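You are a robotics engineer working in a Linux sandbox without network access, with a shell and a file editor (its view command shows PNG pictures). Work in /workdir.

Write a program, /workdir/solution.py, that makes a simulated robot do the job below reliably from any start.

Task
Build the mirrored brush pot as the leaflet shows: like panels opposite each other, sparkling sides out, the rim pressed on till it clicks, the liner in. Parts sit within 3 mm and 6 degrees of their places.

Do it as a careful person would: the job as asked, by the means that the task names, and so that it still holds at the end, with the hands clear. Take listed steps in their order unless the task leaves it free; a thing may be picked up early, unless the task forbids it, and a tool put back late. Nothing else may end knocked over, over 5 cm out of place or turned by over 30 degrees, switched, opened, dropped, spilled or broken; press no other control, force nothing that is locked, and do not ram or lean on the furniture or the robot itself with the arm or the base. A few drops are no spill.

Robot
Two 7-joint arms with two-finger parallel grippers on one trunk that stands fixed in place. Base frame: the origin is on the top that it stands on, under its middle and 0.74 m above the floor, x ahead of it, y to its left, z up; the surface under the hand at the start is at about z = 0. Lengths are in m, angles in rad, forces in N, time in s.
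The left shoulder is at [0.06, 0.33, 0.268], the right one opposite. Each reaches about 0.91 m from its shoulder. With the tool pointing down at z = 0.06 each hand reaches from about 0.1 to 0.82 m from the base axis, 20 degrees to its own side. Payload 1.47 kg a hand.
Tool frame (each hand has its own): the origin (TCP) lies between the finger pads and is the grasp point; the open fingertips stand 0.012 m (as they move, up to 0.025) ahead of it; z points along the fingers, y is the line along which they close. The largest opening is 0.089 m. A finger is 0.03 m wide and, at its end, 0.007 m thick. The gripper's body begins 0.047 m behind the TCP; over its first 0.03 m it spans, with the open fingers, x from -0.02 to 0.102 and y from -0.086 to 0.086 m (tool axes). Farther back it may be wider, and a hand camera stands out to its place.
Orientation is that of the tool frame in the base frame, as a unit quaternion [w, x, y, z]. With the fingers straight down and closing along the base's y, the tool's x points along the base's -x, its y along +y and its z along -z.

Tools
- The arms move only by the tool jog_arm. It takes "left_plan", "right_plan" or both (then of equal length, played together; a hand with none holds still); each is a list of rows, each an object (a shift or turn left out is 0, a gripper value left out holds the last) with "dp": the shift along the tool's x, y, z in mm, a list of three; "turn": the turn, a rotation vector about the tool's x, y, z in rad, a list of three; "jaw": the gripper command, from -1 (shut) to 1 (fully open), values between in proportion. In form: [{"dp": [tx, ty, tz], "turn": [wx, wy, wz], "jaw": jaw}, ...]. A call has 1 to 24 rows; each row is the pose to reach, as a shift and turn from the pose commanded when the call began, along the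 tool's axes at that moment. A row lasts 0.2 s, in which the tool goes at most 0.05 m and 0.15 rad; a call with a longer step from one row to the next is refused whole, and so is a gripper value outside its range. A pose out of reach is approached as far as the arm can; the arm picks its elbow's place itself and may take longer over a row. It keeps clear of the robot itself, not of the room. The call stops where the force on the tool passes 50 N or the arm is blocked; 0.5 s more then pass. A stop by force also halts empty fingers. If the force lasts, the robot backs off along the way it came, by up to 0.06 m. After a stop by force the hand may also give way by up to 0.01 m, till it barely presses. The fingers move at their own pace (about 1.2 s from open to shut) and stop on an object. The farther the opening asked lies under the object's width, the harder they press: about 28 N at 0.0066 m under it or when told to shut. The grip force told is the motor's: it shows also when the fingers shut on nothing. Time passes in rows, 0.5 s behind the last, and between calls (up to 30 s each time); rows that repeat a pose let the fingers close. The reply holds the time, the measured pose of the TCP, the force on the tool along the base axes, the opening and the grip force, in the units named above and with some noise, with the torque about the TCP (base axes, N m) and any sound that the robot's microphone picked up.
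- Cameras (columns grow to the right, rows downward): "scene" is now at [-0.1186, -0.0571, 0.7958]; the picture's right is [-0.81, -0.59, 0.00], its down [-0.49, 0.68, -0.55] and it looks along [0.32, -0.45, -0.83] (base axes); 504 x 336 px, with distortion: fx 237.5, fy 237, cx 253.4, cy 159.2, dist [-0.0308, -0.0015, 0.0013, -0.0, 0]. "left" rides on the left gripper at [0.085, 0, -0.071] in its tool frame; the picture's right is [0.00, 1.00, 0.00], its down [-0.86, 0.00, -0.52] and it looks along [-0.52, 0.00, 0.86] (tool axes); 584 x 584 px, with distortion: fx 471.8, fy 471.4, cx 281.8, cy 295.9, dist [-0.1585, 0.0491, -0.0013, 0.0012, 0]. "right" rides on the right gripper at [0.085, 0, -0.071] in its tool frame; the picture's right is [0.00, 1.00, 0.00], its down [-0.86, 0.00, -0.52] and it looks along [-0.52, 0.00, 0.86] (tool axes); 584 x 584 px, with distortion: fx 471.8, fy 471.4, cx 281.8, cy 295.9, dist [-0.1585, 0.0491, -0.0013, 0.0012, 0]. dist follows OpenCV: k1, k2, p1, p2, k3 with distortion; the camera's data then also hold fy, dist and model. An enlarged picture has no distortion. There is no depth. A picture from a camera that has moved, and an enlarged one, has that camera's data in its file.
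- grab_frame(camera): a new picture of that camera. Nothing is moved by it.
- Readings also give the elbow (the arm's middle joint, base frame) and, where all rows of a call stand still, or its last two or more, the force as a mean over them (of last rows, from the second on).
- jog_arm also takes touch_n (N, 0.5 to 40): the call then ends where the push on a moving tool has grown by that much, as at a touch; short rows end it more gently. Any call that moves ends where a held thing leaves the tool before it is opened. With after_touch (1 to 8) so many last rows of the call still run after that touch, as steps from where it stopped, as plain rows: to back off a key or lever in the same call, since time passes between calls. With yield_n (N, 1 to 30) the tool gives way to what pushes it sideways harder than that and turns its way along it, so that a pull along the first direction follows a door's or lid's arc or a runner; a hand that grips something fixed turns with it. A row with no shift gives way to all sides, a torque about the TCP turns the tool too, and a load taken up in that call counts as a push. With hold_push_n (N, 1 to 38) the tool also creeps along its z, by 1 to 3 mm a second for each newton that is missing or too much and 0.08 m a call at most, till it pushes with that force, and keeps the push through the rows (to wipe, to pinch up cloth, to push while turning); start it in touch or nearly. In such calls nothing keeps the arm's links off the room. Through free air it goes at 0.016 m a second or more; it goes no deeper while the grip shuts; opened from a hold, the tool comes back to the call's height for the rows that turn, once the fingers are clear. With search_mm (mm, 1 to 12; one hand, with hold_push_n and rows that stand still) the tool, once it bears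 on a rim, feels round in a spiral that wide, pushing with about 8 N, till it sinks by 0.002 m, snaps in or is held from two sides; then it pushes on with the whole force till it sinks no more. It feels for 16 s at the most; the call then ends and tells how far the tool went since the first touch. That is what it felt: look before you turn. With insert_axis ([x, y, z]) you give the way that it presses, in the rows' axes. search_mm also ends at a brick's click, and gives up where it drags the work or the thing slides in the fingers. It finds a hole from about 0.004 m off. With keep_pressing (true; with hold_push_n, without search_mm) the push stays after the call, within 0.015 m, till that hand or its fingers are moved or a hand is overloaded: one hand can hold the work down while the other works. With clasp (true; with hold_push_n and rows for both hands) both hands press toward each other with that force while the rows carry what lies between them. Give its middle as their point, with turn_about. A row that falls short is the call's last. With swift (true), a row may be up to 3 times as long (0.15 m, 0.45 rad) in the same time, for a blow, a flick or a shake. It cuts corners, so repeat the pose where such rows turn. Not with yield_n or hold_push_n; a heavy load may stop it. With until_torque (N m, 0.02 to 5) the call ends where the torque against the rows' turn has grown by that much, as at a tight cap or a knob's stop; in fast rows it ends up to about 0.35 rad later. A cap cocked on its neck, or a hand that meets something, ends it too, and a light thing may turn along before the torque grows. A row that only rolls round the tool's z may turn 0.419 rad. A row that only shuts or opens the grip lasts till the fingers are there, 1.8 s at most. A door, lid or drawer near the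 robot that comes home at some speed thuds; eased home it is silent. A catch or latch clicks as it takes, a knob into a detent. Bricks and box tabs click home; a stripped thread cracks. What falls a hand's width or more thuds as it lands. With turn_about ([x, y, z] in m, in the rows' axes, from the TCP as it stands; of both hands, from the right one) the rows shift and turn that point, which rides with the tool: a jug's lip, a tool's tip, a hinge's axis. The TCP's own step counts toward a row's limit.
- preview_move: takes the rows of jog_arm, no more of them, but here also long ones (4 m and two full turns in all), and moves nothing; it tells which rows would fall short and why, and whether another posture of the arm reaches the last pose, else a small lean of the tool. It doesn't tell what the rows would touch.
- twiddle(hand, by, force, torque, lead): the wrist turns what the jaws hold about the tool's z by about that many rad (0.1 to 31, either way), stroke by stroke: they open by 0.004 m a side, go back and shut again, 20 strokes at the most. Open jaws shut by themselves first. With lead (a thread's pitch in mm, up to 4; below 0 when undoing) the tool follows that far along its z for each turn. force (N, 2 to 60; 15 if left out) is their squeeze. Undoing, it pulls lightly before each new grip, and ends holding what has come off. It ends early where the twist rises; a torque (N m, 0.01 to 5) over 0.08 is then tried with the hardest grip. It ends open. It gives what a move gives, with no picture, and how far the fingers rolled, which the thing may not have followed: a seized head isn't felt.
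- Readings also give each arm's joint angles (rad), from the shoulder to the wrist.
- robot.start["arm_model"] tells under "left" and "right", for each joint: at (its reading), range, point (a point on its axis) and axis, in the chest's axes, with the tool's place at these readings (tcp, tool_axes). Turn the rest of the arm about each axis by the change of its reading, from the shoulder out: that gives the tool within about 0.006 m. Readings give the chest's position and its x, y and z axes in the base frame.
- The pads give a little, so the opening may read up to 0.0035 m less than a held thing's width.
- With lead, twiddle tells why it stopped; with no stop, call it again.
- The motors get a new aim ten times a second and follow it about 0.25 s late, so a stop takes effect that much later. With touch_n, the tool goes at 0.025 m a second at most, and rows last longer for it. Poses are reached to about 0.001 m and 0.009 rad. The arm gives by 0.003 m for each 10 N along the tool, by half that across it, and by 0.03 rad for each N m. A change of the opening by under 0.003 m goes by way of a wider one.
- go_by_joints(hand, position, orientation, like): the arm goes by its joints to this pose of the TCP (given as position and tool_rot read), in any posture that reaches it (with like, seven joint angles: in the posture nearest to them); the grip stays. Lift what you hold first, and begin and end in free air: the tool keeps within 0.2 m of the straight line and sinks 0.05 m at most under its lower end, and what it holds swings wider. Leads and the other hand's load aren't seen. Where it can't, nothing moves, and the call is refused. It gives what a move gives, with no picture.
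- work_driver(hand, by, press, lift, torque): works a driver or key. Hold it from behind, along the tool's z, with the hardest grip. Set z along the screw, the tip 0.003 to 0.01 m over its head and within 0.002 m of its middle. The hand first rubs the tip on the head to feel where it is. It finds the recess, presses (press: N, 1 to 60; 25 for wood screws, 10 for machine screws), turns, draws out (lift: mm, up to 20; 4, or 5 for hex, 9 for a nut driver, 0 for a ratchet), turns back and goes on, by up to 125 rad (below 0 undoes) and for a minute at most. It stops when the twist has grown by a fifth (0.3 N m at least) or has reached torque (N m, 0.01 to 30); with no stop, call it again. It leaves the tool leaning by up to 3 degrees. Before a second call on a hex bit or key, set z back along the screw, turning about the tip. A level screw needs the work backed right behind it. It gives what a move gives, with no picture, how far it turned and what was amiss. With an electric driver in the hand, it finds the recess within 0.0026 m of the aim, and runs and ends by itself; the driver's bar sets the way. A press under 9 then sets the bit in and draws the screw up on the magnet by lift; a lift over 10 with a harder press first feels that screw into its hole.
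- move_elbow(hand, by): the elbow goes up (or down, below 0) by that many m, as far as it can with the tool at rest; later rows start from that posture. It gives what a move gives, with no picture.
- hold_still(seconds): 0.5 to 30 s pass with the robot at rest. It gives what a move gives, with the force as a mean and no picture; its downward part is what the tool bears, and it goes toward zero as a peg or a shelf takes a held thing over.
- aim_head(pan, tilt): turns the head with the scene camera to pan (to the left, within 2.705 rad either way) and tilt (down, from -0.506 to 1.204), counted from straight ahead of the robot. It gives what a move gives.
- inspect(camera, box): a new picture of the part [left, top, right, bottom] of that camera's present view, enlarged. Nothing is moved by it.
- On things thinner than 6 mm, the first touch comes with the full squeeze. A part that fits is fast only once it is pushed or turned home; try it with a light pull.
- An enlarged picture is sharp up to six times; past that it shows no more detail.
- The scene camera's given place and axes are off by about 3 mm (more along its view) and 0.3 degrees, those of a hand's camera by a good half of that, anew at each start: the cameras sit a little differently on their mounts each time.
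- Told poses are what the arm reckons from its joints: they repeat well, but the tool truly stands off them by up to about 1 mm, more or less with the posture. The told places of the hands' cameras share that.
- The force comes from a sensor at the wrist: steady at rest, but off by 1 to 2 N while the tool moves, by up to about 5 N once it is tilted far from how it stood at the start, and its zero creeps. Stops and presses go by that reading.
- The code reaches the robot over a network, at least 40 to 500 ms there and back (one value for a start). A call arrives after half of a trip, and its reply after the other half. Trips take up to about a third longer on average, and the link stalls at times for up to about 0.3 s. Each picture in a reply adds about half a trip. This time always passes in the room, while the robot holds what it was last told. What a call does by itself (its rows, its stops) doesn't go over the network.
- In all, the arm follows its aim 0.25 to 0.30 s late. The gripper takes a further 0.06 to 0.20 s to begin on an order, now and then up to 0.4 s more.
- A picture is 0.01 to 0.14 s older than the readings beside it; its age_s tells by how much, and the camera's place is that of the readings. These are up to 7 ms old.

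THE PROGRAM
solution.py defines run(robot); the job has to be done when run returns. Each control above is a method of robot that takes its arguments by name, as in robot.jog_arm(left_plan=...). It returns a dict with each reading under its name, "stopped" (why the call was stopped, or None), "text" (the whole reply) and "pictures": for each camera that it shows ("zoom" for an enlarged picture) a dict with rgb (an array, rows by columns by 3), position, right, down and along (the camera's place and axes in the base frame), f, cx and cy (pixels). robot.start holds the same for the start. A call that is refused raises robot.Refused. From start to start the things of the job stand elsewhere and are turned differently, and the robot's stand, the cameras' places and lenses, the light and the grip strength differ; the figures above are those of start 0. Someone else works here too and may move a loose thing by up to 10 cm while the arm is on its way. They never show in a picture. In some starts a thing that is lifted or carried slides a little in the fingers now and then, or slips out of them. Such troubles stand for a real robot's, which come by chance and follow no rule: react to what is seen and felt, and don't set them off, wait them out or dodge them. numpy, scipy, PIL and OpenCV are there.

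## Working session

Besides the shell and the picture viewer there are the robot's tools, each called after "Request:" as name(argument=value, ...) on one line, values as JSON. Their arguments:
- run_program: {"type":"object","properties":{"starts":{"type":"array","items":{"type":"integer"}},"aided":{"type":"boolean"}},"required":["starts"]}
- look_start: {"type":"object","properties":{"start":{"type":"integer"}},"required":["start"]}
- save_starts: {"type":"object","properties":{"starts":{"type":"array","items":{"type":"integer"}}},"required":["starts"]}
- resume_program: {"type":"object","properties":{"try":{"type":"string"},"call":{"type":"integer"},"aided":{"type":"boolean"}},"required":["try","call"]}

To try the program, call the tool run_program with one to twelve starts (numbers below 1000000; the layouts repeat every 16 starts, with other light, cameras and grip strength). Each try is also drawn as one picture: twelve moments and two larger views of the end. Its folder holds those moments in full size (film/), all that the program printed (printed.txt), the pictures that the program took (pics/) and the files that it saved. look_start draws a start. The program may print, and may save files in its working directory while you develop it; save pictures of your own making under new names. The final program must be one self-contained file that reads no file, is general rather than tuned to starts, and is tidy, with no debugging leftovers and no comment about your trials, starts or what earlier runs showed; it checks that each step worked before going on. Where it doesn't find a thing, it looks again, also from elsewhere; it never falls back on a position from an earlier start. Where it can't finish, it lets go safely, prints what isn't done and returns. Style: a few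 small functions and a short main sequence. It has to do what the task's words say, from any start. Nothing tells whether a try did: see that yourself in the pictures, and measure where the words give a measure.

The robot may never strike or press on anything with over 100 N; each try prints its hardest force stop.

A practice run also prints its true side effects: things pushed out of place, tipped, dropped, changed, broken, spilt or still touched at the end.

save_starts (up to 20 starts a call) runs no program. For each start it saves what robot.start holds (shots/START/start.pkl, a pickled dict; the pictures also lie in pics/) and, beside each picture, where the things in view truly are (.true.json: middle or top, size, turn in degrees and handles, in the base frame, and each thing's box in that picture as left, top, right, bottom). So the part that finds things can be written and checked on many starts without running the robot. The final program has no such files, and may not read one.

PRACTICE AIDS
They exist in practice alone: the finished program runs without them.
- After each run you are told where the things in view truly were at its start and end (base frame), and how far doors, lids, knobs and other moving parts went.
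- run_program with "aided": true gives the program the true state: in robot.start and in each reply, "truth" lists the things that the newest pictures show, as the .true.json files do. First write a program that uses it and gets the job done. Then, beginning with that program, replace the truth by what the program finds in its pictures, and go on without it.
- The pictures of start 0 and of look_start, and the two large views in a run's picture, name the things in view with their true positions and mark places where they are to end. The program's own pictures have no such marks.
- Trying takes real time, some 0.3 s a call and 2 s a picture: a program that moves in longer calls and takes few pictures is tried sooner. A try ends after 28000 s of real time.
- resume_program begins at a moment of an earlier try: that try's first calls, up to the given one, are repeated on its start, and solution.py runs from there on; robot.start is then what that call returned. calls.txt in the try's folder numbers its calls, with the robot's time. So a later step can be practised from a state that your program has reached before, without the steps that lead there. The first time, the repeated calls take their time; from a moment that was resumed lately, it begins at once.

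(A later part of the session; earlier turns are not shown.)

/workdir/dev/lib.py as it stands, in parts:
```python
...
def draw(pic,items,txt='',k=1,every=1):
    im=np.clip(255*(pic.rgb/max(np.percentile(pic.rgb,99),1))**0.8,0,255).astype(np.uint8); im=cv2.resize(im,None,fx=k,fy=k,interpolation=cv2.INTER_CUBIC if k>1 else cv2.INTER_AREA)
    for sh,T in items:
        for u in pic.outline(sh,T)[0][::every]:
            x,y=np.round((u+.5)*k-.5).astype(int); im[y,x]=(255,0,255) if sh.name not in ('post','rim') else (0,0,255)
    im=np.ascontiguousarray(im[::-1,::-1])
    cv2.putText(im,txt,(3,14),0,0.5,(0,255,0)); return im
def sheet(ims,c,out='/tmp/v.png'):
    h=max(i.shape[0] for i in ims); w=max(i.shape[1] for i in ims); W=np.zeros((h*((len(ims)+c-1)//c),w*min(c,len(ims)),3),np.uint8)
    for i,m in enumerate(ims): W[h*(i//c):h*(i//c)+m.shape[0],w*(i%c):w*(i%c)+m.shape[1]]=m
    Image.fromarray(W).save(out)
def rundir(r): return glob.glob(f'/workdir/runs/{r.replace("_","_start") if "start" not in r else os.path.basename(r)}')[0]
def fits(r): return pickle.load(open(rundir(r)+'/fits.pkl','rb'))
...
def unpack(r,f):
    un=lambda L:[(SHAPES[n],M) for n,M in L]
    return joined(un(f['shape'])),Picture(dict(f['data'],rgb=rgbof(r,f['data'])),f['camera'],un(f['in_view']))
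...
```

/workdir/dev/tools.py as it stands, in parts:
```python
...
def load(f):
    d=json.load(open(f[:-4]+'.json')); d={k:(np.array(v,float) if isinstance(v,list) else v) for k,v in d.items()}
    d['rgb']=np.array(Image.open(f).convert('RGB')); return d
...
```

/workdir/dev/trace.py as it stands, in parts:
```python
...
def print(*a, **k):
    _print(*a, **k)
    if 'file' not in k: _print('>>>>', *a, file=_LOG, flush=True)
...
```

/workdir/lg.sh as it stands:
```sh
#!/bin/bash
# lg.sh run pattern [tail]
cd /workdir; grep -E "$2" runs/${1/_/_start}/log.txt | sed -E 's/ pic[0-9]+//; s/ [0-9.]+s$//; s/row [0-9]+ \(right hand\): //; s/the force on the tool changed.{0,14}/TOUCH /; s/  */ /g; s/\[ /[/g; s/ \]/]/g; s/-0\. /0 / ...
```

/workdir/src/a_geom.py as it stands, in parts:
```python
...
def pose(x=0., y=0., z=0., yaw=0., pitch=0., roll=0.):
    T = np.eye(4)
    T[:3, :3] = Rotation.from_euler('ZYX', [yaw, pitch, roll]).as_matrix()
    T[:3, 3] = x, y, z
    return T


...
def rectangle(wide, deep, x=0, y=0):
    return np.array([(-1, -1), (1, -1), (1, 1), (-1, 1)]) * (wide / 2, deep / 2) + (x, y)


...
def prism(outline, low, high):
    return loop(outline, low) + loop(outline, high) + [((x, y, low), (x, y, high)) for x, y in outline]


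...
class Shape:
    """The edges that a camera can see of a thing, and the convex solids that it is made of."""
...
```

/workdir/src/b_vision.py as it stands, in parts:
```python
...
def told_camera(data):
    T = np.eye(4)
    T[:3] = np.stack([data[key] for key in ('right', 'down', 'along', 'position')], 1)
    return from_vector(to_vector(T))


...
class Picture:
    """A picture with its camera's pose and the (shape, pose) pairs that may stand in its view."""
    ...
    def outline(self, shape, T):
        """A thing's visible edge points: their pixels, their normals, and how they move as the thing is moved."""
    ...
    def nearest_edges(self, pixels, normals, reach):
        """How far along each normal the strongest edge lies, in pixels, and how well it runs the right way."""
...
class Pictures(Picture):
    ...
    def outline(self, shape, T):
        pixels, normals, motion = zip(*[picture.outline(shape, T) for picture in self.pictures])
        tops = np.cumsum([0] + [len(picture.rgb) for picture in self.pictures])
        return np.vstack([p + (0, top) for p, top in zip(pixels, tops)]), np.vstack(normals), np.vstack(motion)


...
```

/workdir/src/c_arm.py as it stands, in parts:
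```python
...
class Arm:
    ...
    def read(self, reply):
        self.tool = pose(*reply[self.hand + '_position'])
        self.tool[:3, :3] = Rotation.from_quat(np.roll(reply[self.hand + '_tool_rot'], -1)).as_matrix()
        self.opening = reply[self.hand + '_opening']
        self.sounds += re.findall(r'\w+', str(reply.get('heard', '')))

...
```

```bash
cd /workdir; ./lg.sh 026_60 '.' 2000 | grep -A22 -m1 picks; echo; ./lg.sh 026_48 '.' 2000 | grep -A50 -m1 'no way' | grep -v 'regroup\|move<travel'
```

```text
picks [(np.float64(0.074), np.float64(0.03), 5, 0.016, [0.51, 0.27, 0.04, 0.75, -0.01, -0.02])]
134 t252 move<travel [278 -233 320.2] F [0 -0.2 -0.4] o88.5 g0 e485 q7 -1.61 
135 t254 swing<travel [292.8 -197 320] F [0.1 0.3 -0.3] o88.5 g0 e520 q7 -0.74 
136 t256 grip<travel [292.8 -197 319.9] F [-0.1 0.2 0] o28.0 g0 e520 q7 -0.74 
137 t257 move<travel [293.2 -197.7 202] F [-0.3 0.2 -0.2] o28.0 g0 e523 q7 -0.74 
138 t258 move<close_on [293.9 -196.7 187.4] F [0.4 0.4 0.2] o28.0 g0 e525 q7 -0.73 
139 t265 move<close_on [295.4 -196.8 42.5] F [0 0.2 0] o28.0 g0 e565 q7 -0.72 
140 t266 grip<close_on [295.6 -196.6 42.6] F [0 0.4 0] o16.0 g25 e565 q7 -0.72 
141 t268 move<retrieve [295.8 -196.9 82.4] F [0.1 0.1 -0.9] o16.0 g25 e555 q7 -0.73 
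== step post hand_over
142 t270 move<travel [295.9 -197.5 320.2] F [0.1 0.1 -0.7] o16.0 g24 e520 q7 -0.75 
143 t272 swing<travel [406.3 -104.5 320.1] F [-0.2 -0.1 -0.8] o16.0 g24 e565 q7 0.06 
144 t273 move<travel [405.9 -105 310.8] F [-0.1 -0.1 -1] o16.0 g25 e565 q7 0.06 
 fit#40 measure_load<hand_over post 0.65 [-1.4 0.1 0.5 0 0 0.1] ERR [-2 -1 2.5] yaw 76.8 tilt 86/89.9 SLID [0.9 0.1 3]
 fit#41 measure_load<hand_over post 0.70 [1.5 -0.1 -1.9 0 3.7 -0.2] ERR [0 0.1 0.8] yaw 5.0 tilt 86/86.2 SLID [2.3 0.1 2.5]
146 t274 move<travel [405.5 -104.3 309.5] F [0 -0.2 -0.7] o16.0 g25 e566 q7 0.08 
147 t276 LEFT move<travel [362.5 199 470.3] F [-0.2 0.1 -0.2] o88.8 g0 e500 q7 0.90 
148 t280 LEFT swing<travel [278 -64 469.8] F [-0.7 -0.1 -2.3] o88.8 g0 e504 q7 0.67 
149 t282 LEFT grip<travel [278.2 -64 469.8] F [-0.6 -0.2 -2.1] o35.6 g0 e504 q7 0.67 
150 t282 LEFT move<travel [277.4 -63.4 469.7] F [-0.5 -0.2 -2.2] o35.6 g0 e504 q7 0.67 
151 t287 LEFT swing<hand_over [278.6 -63.3 300.2] F [-0.7 -0.4 -2.3] o35.6 g0 e289 q7 -0.00 
152 t287 LEFT move<close_on [285.1 -77.2 300.2] F [-0.6 0.1 -2.3] o35.6 g0 e289 q7 -0.00 
153 t291 LEFT move<close_on [321.8 -142.6 300.1] F [-0.9 -0.3 -2.2] o35.6 g0 e288 q7 0.01 

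>>>> post: it found no way there; nothing moved
209 t343 grip<let_go [270 -145.3 320.1] F [-0.1 0 0] o88.9 g0 e487 q7 -1.42 
210 t344 move<let_go [270.2 -165.7 387.2] F [-0.3 0.3 0.2] o88.9 g0 e497 q7 -1.41 
== step post fetch
212 t348 swing<travel [111.2 -625.4 420] F [0.7 -0.4 0.4] o88.9 g0 e484 q7 0.03 
215 t350 swing<travel [306 -501.5 419.6] F [1 -0.3 -0.5] o88.9 g0 e485 q7 0.01 
218 t353 swing<travel [355.3 -277.8 420] F [0.6 0.2 -0.9] o88.9 g0 e484 q7 0.00 
221 t356 swing<travel [231.6 -83.6 419.5] F [0.4 0.2 -0.5] o88.9 g0 e485 q7 -0.00 
224 t361 swing<travel [221.3 -205.6 319.6] F [1.1 -0.7 0.3] o88.9 g0 e542 q7 2.56 
 fit#71 locate<confirm post block 0.92 [-0.7 -0.9 0 0 0 0] ERR [-0.1 0.8 -0] yaw 0.0 tilt 0/0.0
227 t365 swing<travel [272.1 -300.3 320.1] F [0.4 0.4 -0.2] o88.9 g0 e480 q7 0.99 
 fit#72 locate<take_stock post block 0.85 [-0.5 -0.3 0 0 0 -0] ERR [0.2 0.3 0] yaw 0.0 tilt 0/0.0
231 t370 swing<travel [170 -186.8 319.7] F [0.2 0 -0.2] o88.9 g0 e456 q7 -1.44 
 fit#73 locate<take_stock post block 0.79 [-0.4 0.2 0.4 0 0 -0] ERR [-0.1 -0.1 0.4] yaw -0.0 tilt 0/0.0
grooves [5.6 6.9 13.6 18.9]
grooves [3.5 6.1 33.6 6.2]
grooves [24.4 6.4 6.9 5.1]
grooves [5.2 4.4 4.3 3.8]
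== step post retrieve
235 t374 swing<travel [286.8 -289 320.1] F [-0.4 0.4 0.2] o88.9 g0 e497 q7 -1.76 
237 t376 move<look_round [287.1 -288.7 296.7] F [-0.4 0.4 0.1] o88.9 g0 e496 q7 -1.78 
239 t377 move<look_round [345.9 -288.8 290.5] F [-0.4 0.5 0.5] o88.9 g0 e552 q7 -1.75 
241 t378 move<look_round [286.6 -346.6 283.4] F [-0.5 0.6 0.3] o88.9 g0 e518 q7 -2.04 
243 t380 move<look_round [228.1 -288.7 290.3] F [-0.3 0.1 -0.1] o88.9 g0 e396 q7 -1.88 
245 t381 move<look_round [287.8 -228 298.1] F [-0.3 0.3 0.1] o88.9 g0 e490 q7 -1.64 
 fit#74 fit_anyhow<find_stray post 0.73 [1 -2.9 0 0.2 -1.6 32.4] ERR [-2.1 3.3 -0.4] yaw 16.5 tilt 90/90.4
 fit#75 fit_anyhow<find_stray post 0.58 [0.4 -2.5 -0.1 0.9 -1 32.2] ERR [6.5 -22.6 -0.6] yaw 53.2 tilt 90/93.6
 fit#76 fit_anyhow<find_stray post 0.37 [0.9 -2 0 -0.4 -1.7 -60.2] ERR [14 -49 -1.6] yaw -177.9 tilt 90/96.3
248 t413 swing<travel [223.8 -231.2 320] F [-0.3 0.2 -0.3] o88.9 g0 e430 q7 -1.56 
250 t415 move<look_round [224.2 -230.6 258.2] F [-0.4 0.3 0.1] o88.9 g0 e415 q7 -1.62 
252 t416 move<look_round [280.2 -231 250.9] F [-0.4 0.3 0.4] o88.9 g0 e526 q7 -1.62 
254 t418 move<look_round [224 -285.2 241.7] F [-0.5 0.4 0.2] o88.9 g0 e449 q7 -1.94 
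256 t418 move<look_round [211.5 -273.3 243.6] F [-0.4 0.7 0.3] o88.9 g0 e407 q7 -1.88 right hand out of reac=row 1 (row 1: the arm would meet the robot's body; short by 0.009 m and 0.035 rad)
258 t420 move<look_round [224.4 -173.4 260.3] F [-0.3 0.1 -0.1] o88.9 g0 e428 q7 -1.46 
 fit#77 fit_anyhow<find_stray post 0.67 [0.1 -0.7 3.6 0.2 0.3 89.8] ERR [-0.4 0.1 -0] yaw 0.1 tilt 90/90.0
```

```bash
cd /workdir && ./lg.sh 026_60 '.' 2000 | grep -A22 -m1 '^154 '; echo; ./lg.sh 026_49 '.' 2000 | grep -B2 'no way' | cut -c1-150; ./lg.sh 026_48 '.' 2000 | grep -B3 'no way' | cut -c1-150;
```

```text
154 t293 LEFT grip<close_on [321.8 -142.5 299.8] F [-0.5 -0.2 -2.5] o16.0 g24 e288 q7 0.02 
155 t294 grip<let_go [405.3 -104.7 309.7] F [0.1 -0.2 -0.2] o31.1 g0 e566 q7 0.08 
156 t297 move<let_go [414.3 -98.3 468.8] F [0 0 -0.3] o31.1 g0 e561 q7 0.08 
157 t298 LEFT hand_over<add [321.5 -142.5 299.7] F [-0.4 0 -2.2] o16.0 g25 e285 q7 -1.55 
158 t302 swing<travel [290.8 -415.3 469.7] F [0.1 -0.1 -0.2] o31.1 g0 e557 q7 2.17 
159 t303 grip<travel [291 -415.2 469.7] F [0.2 -0.3 0] o88.8 g0 e557 q7 2.17 
160 t305 move<travel [290.6 -415.3 300.8] F [0.4 -0.1 -0.1] o88.8 g0 e547 q7 2.33 
 fit#42 locate<worst_lean foot 0.67 [-0.9 0.8 -0.3 0 0 0.1] ERR [3.5 0.3 -1.4] yaw -0.4 tilt 0/0.1
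 fit#43 locate<worst_lean foot 0.68 [-0.8 0.9 0.3 0 0 0.1] ERR [3.6 0.3 -0.8] yaw -0.4 tilt 0/0.1
 fit#44 worst_lean<straighten post 0.70 [0 0 0 0.1 0 0] ERR [2.5 1 -0.7] yaw -0.4 tilt 0/0.0
== step post fetch
162 t308 move<travel [291.2 -415.8 470.6] F [-0.2 -0.5 -0.2] o88.8 g0 e557 q7 2.16 
163 t310 swing<travel [367.9 -161.7 512.5] F [0.1 -0.5 -0.1] o88.8 g0 e565 q7 0.79 
164 t311 move<travel [367.2 -161.5 512.5] F [0.2 -0.1 0] o88.8 g0 e564 q7 0.79 
 fit#45 locate<take_stock post 0.77 [1.6 -1.7 0 0.1 -0.5 -0.1] ERR [1.3 1.4 0.7] yaw -89.4 tilt 0/0.4
166 t316 swing<travel [284.2 -135.1 512.3] F [0 0 0.2] o88.8 g0 e559 q7 -2.15 
167 t316 move<travel [284.2 -135 512.3] F [0 -0.2 0] o88.8 g0 e559 q7 -2.15 
 fit#46 locate<take_stock post 0.49 [-1.2 -0.7 -0.4 0 0.2 -0.9] ERR [2.5 0.8 0.3] yaw -90.3 tilt 0/0.2
grooves [14.4 91 53.1 3.5]
169 t322 swing<travel [327.4 -148.4 470.2] F [-0.3 -0.2 0.1] o88.8 g0 e558 q7 1.66 
170 t324 grip<travel [327.5 -148.3 470.1] F [-0.3 -0.2 0.1] o33.9 g0 e558 q7 1.66 
171 t325 move<travel [327.3 -148.2 457.2] F [0.2 -0.2 -0.1] o33.9 g0 e557 q7 1.66 
 fit#47 locate<take_hold post 0.70 [0.2 1.1 1.7 -0.1 0 6.2] ERR [1.3 0.4 1.9] yaw -84.1 tilt 0/0.1

202 t432 LEFT move<travel [273.2 -54.6 471] F [-0.3 0.4 1.4] o31.1 g0 e403 q7 -1.53 
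203 t434 LEFT move<travel [273.2 -54.5 470.3] F [-0.4 0 1.1] o31.1 g0 e403 q7 -1.53 
>>>> post: it found no way there; nothing moved
--
207 t443 LEFT move<let_go [224.1 32.9 469.5] F [-0.2 -0.3 0.9] o45.9 g0 e397 q7 -1.56 
208 t445 LEFT move<travel [224.3 32.6 469.8] F [-0.3 0 0.9] o45.9 g0 e397 q7 -1.56 
>>>> post: it found no way there; nothing moved
--
212 t454 LEFT move<let_go [184 106.1 469.8] F [-0.4 -0.1 1.1] o61.3 g0 e396 q7 -1.59 left hand out of reach=row 7 (row 7: joint 3, 6 at its end (1 is 
213 t456 LEFT move<travel [195.2 84.1 469.4] F [-0.7 0.2 0.9] o61.3 g0 e398 q7 -1.59 
>>>> post: it found no way there; nothing moved
--
217 t464 LEFT move<let_go [184.3 105.8 469.5] F [-0.1 0.1 1.2] o75.9 g0 e396 q7 -1.59 left hand out of reach=row 2 (row 2: joint 3, 6 at its end (1 is
218 t465 LEFT move<travel [195.2 84.2 469.5] F [-0.4 -0.1 1.1] o75.9 g0 e398 q7 -1.59 
>>>> post: it found no way there; nothing moved
--
222 t474 LEFT move<let_go [184.7 106.2 469.5] F [-0.2 -0.1 1.1] o88.8 g0 e397 q7 -1.59 left hand out of reach=row 2 (row 2: joint 3, 6 at its end (1 i
223 t475 LEFT move<travel [195.4 84.7 469.6] F [-0.4 0.2 0.8] o88.8 g0 e399 q7 -1.59 
>>>> post: it found no way there; nothing moved
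--
225 t481 LEFT regroup<add [195.5 85.1 469.7] F [-0.3 0.2 0.9] o88.8 g0 e398 q7 -1.59 
226 t482 LEFT move<travel [195.5 85.1 469.7] F [-0.2 0.2 1.1] o88.8 g0 e398 q7 -1.59 
>>>> post: it found no way there; nothing moved
picks [(np.float64(0.045), np.float64(0.013), 5, 0.016, [0.94, 0.25, 0.05, -2.2, -0.77, -0.0])]
205 t337 move<travel [227.3 -183.4 320.1] F [-0.3 0.2 -0.2] o88.9 g0 e445 q7 -1.45 
206 t338 move<travel [270.2 -144.9 320.1] F [-0.3 0.1 -0.1] o88.9 g0 e487 q7 -1.42 
>>>> post: it found no way there; nothing moved
```

```bash
cd /workdir && ./lg.sh 026_49 '.' 3000 | grep -A400 -m1 'mirror panel: INJ' | grep -v 'look_round\|regroup\|sparkle\|take_stock\|confirm\|<travel\|let_go\|== step\|locate<sits' | head -34 | cut -c1-200; grep -B2 -m1 'passed its limit' runs/026_start49/log.txt | cut -c1-150
```

```text
>>>> mirror panel: INJECTED drop
 fit#98 sits<sits_after_all panel 0.09 [0 -0.1 -3.2 1 0 -0.5] ERR [-43.5 178.9 0.3] yaw -115.9 tilt 32/1.0
 fit#101 sits<sits_after_all panel 0.17 [0.5 0.1 -3.6 -0.6 0.2 -0.9] ERR [-43.6 177.1 -0.1] yaw -116.2 tilt 32/0.6
 fit#103 sits<sits_after_all panel 0.03 [0.3 -0.2 -2.7 1.1 0.1 -0] ERR [23.3 12.5 -14.3] yaw 0.3 tilt 32/1.1
 fit#105 sits<sits_after_all panel 0.15 [-0.6 -0.1 6 0.6 -0.2 0.1] ERR [21.9 13.6 -4.9] yaw 0.4 tilt 32/0.7
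 fit#106 fit_anyhow<find_stray panel 0.21 [-0.5 0.9 -0.2 1 -0.2 2.6] ERR [-1.4 -31.4 29.6] yaw -95.1 tilt 4/91.4
 fit#107 fit_anyhow<find_stray panel 0.09 [-0.4 -0.2 0.7 0.3 -0.4 -0.9] ERR [-127.5 44.9 -64.7] yaw 71.2 tilt 4/90.0
 fit#108 fit_anyhow<find_stray panel 0.15 [-1.3 0.2 2.2 -0.1 -1.4 -0.1] ERR [-141.7 26.3 -56.7] yaw -8.5 tilt 4/79.8
 fit#109 fit_anyhow<find_stray panel 0.19 [-0.4 4.4 -4.5 -0.4 -2.1 7.1] ERR [1.2 -25.1 30] yaw -89.7 tilt 4/89.6
 fit#110 fit_anyhow<find_stray panel 0.14 [-0.6 -0.1 -0.1 0 -0.8 -0.6] ERR [-139 75.5 -54.4] yaw 122.7 tilt 4/102.0
 fit#111 fit_anyhow<find_stray panel 0.15 [-0.9 0.1 -0.1 -0.1 -1.8 0.3] ERR [-129.6 47.4 -58.6] yaw 69.1 tilt 4/93.3
 fit#112 fit_anyhow<find_stray panel 0.16 [1.1 0.3 -1.1 -0.9 2.1 0.4] ERR [-146.1 22.4 -57.6] yaw 160.3 tilt 4/95.1
 fit#113 fit_anyhow<find_stray panel 0.19 [0 0 0.4 0.1 0 -2.3] ERR [-207.1 369.1 -56.3] yaw -134.1 tilt 4/90.1
 fit#114 fit_anyhow<find_stray panel 0.14 [1.4 -0.3 -0.8 0.2 2.7 0] ERR [-176.4 81.4 -59.6] yaw 0.9 tilt 4/82.1
 fit#115 fit_anyhow<find_stray panel 0.13 [-1.1 0.1 0.3 -0.2 -2 1] ERR [-150.3 80.5 -63.8] yaw 121.4 tilt 4/101.9
 fit#116 fit_anyhow<find_stray panel 0.23 [0.6 -0.3 1.6 -0.9 -0.2 5.5] ERR [-316.3 -224 -65.1] yaw 61.6 tilt 2/89.1
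 fit#117 fit_anyhow<find_stray panel 0.13 [0 -0.1 0 0 -0.3 0.9] ERR [-182.7 -250.8 -68.7] yaw 151.4 tilt 2/90.0
 fit#118 fit_anyhow<find_stray panel 0.18 [0.1 0 -0.1 0.1 0.3 0.4] ERR [-270.4 -52.2 -64.7] yaw 60.8 tilt 4/89.9
>>>> mirror panel: stopped in the force on the tool passed its limit at 50 N (the readings are from after the stop); the commanded pose is now the measured one
 fit#122 locate<take_hold panel block 0.68 [-0.7 0.3 0.7 0 0 -0.1] ERR [0.5 0.4 1.1] yaw -0.7 tilt 0/0.0
457 t922 move<close_on [224.9 -379.2 165.9] F [0 -0.1 0] o21.6 g0 e423 q7 0.78 
458 t925 move<close_on [226.2 -379.1 118.4] F [0.6 0.1 -1.1] o22.4 g2 e429 q7 0.66 TOUCH 
>>>> mirror panel: the fingers met something on their way
 fit#126 locate<take_hold panel block 0.69 [-0.2 0.2 0.6 0 0 0] ERR [0.7 -0.3 1] yaw -0.4 tilt 0/0.0
493 t986 move<close_on [222.8 -380.8 165.8] F [-0.1 0.2 -0.3] o22.1 g0 e419 q7 0.76 
494 t989 move<close_on [223.8 -379.9 118.2] F [0.1 -0.1 -0.1] o22.1 g0 e425 q7 0.61 TOUCH 
>>>> mirror panel: the fingers met something on their way
 fit#130 locate<take_hold panel block 0.68 [-0.4 0.6 0.4 0 0 0.1] ERR [0.4 0.5 1.1] yaw -0.2 tilt 0/0.0
529 t1050 move<close_on [220.7 -382.2 164.9] F [0.2 0.2 -0.2] o21.6 g0 e417 q7 0.75 
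530 t1053 move<close_on [220.7 -382 118] F [0.4 0.5 -0.4] o22.1 g1 e408 q7 1.01 TOUCH 
>>>> mirror panel: the fingers met something on their way
 fit#134 locate<take_hold panel block 0.68 [-0.5 0.4 0.7 0 0 0.2] ERR [0 0.1 1.1] yaw 0.1 tilt 0/0.0
565 t1116 move<close_on [218.1 -382.8 165.7] F [-0.1 0.4 -0.4] o22.1 g0 e412 q7 0.74 
566 t1119 move<close_on [218.1 -383.1 118.9] F [-0.1 0.4 -0.3] o22.1 g0 e398 q7 1.04 TOUCH 
419 t861 move<look_round [ -29.9 -655.8  226.6] F [ 0.7  0.2 -0.7] o88.5 g0 e500 q7 0.50  
421 t863 move<look_round [  25.5 -655.3  213.9] F [ 0.7  0.2 -0.3] o88.5 g0 e487 q7 0.80  
423 t865 move<look_round [  -3.7 -685.3  220.2] F [1.6 3.7 0.3] o88.5 g0 e531 q7 0.62 row 3 (right hand): the force on the tool passed its limit at 
```

```bash
cd /workdir && python3 - <<'EOF'
exec(open('/workdir/dev/lib.py').read())
F=fits('026_49'); ims=[]
for k in 106,116,105:
    sh,p=unpack('026_49',F[k]); ims.append(draw(p,[(sh,F[k]['T'])],str(k),0.85))
fs=sorted(glob.glob(rundir('026_49')+'/film/*.png')); print(fs[:3])
for f in [fs[0], fs[8], '/workdir/shots/1/pics/000_scene.png']:
    im=np.array(Image.open(f).convert('RGB')); ims.append(cv2.resize(im,(496,int(496*im.shape[0]/im.shape[1]))))
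sheet(ims,3)
EOF
```

```text
['/workdir/runs/026_start49/film/00_0s.png', '/workdir/runs/026_start49/film/01_41s.png', '/workdir/runs/026_start49/film/02_81s.png']
```

View /tmp/v.png

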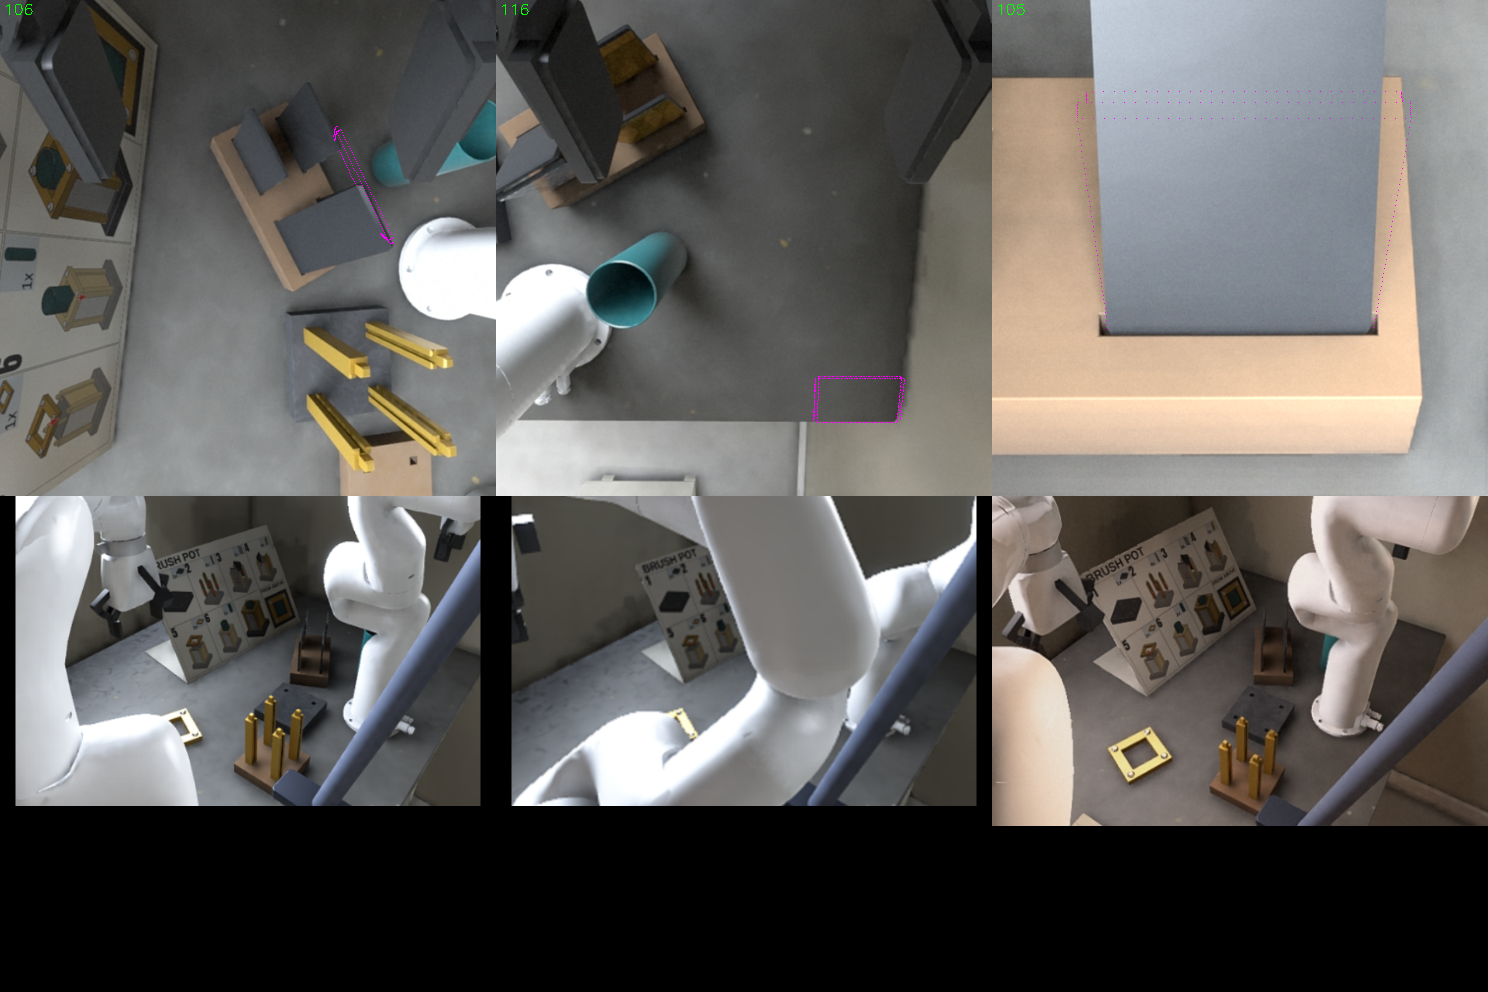

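```bash
cd /workdir && cat > dev/t17.py <<'EOF'
exec(open('/workdir/dev/lib.py').read())
SIDE=Shape('w',[((0,0,0),(300,0,0))],[prism(rectangle(2,2),-9,-7)])
BACK=Shape('w',[((0,-200,0),(0,200,0))],[prism(rectangle(2,2),-9,-7)])
def sh(p,S,T):
    px,n,_=p.outline(S,T); return p.nearest_edges(px,n,2)[1].mean() if len(px)>40 else -1
def peaks(p,S,ts,f):
    s=np.array([sh(p,S,f(t)) for t in ts]); return [(round(float(ts[i]),3),round(float(s[i]),2)) for i in range(len(s)) if s[i]>.25 and s[i]==s[max(i-3,0):i+4].max()], round(float(ts[s>=0][-1]),2) if (s>=0).any() else None
for L in range(16):
    s=pickle.load(open(f'/workdir/shots/{L}/start.pkl','rb'))
    tr=[t for f in glob.glob(f'/workdir/shots/{L}/pics/*.true.json') for t in (lambda j:j if isinstance(j,list) else j.get('things',[]))(json.load(open(f)))]
    c=[t['centre'] for t in tr if 'canvas' in t['name']][:1]
    runs=[d for d in sorted(glob.glob('/workdir/runs/0[12]*')) if int(d.split('start')[1])%16==L and len(glob.glob(d+'/pics/*right.png'))>5 and d.split('/')[-1][:3] not in('023','024')]
    o=''
    if runs:
        for f in sorted(glob.glob(runs[-1]+'/pics/*right.json')):
            d=json.load(open(f))
            if abs(d['position'][2]-.52)<.02 and d['position'][1]<-.65:
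                d['rgb']=np.array(Image.open(f[:-5]+'.png').convert('RGB')); p=Picture(d,told_camera(d)); o=peaks(p,SIDE,np.arange(-.6,-1.1,-.004),lambda y:pose(y=y)); break
    d=s['pictures']['scene']; p=Picture(d,told_camera(d))
    print(L,c,s['right_position'][:2],o,'| scene',peaks(p,SIDE,np.arange(-.6,-1.2,-.008),lambda y:pose(y=y))[0],peaks(p,BACK,np.arange(.5,1,.008),lambda x:pose(x=x))[0])
EOF
python3 dev/t17.py
```

```text
0 [[0.27, 0.045, 0.008]] [0.0684, -0.7306] ([(-0.896, 0.98)], -0.96) | scene [(-0.736, 0.54), (-0.904, 0.33)] [(0.652, 0.34), (0.74, 0.81), (0.916, 0.39)]
1 [[0.27, 0.195, 0.008]] [0.066, -0.6237] ([(-0.748, 0.7)], -0.96) | scene [(-0.648, 0.26), (-1.184, 0.67)] [(0.748, 0.33), (0.964, 0.42)]
2 [[0.27, 0.095, 0.008]] [0.0681, -0.7304] ([(-0.848, 0.99)], -0.96) | scene [(-0.776, 0.36), (-0.816, 0.76), (-0.888, 0.44)] [(0.628, 0.32), (0.684, 0.46), (0.748, 0.75), (0.812, 0.5), (0.924, 0.55)]
3 [[0.27, 0.145, 0.008]] [0.0659, -0.6235] ([(-0.8, 0.68)], -0.96) | scene [(-0.696, 0.38), (-0.84, 0.26), (-0.912, 0.3)] []
4 [[0.27, 0.095, 0.008]] [0.0683, -0.7304] ([(-0.848, 0.95)], -0.96) | scene [(-0.84, 0.7)] [(0.756, 0.98)]
5 [[0.27, 0.045, 0.008]] [0.0678, -0.7304] ([(-0.896, 0.64)], -0.96) | scene [(-0.688, 0.38), (-0.776, 0.33), (-0.888, 0.35)] [(0.572, 0.27), (0.74, 0.26)]
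6 [[0.27, 0.045, 0.008]] [0.068, -0.7303] ([(-0.864, 0.26), (-0.892, 0.88)], -0.96) | scene [(-0.88, 0.77)] []
7 [[0.27, 0.095, 0.008]] [0.0683, -0.7305] ([(-0.848, 0.98)], -0.96) | scene [(-0.864, 0.41)] []
8 [[0.27, -0.005, 0.008]] [0.0685, -0.7302] ([(-0.944, 0.9)], -0.96) | scene [(-0.736, 0.64), (-0.944, 0.32)] [(0.724, 0.45), (0.892, 0.28), (0.956, 0.39)]
9 [[0.27, 0.095, 0.008]] [0.068, -0.7302] ([(-0.816, 0.25), (-0.844, 0.95)], -0.95) | scene [(-0.8, 0.61), (-0.856, 0.31)] [(0.74, 0.79)]
10 [[0.22, -0.055, 0.008]] [0.0679, -0.7306] ([], -0.96) | scene [(-0.752, 0.37), (-0.992, 0.47)] [(0.604, 0.3), (0.692, 0.98), (0.804, 0.61)]
11 [[0.27, 0.045, 0.008]] [0.0683, -0.7305] ([(-0.9, 0.96)], -0.96) | scene [(-0.768, 0.63)] [(0.652, 0.28), (0.708, 0.45), (0.764, 0.58), (0.988, 0.26)]
12 [[0.27, -0.005, 0.008]] [0.0689, -0.73] ([(-0.944, 0.91)], -0.96) | scene [(-0.744, 0.59), (-0.944, 0.29)] [(0.532, 0.27), (0.58, 0.39), (0.708, 0.36), (0.756, 0.77), (0.98, 0.31)]
13 [[0.27, -0.005, 0.008]] [0.0685, -0.7303] ([(-0.916, 0.25), (-0.944, 0.97)], -0.95) | scene [(-0.6, 0.5), (-1.184, 0.48)] [(0.604, 0.28), (0.708, 0.3), (0.756, 0.46)]
14 [[0.27, 0.045, 0.008]] [0.0681, -0.7306] ([(-0.896, 0.75)], -0.96) | scene [(-0.68, 0.26)] [(0.716, 0.76)]
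15 [[0.27, 0.195, 0.008]] [0.0658, -0.6237] ([(-0.748, 0.96)], -0.96) | scene [] [(0.644, 0.26), (0.812, 0.47)]
```

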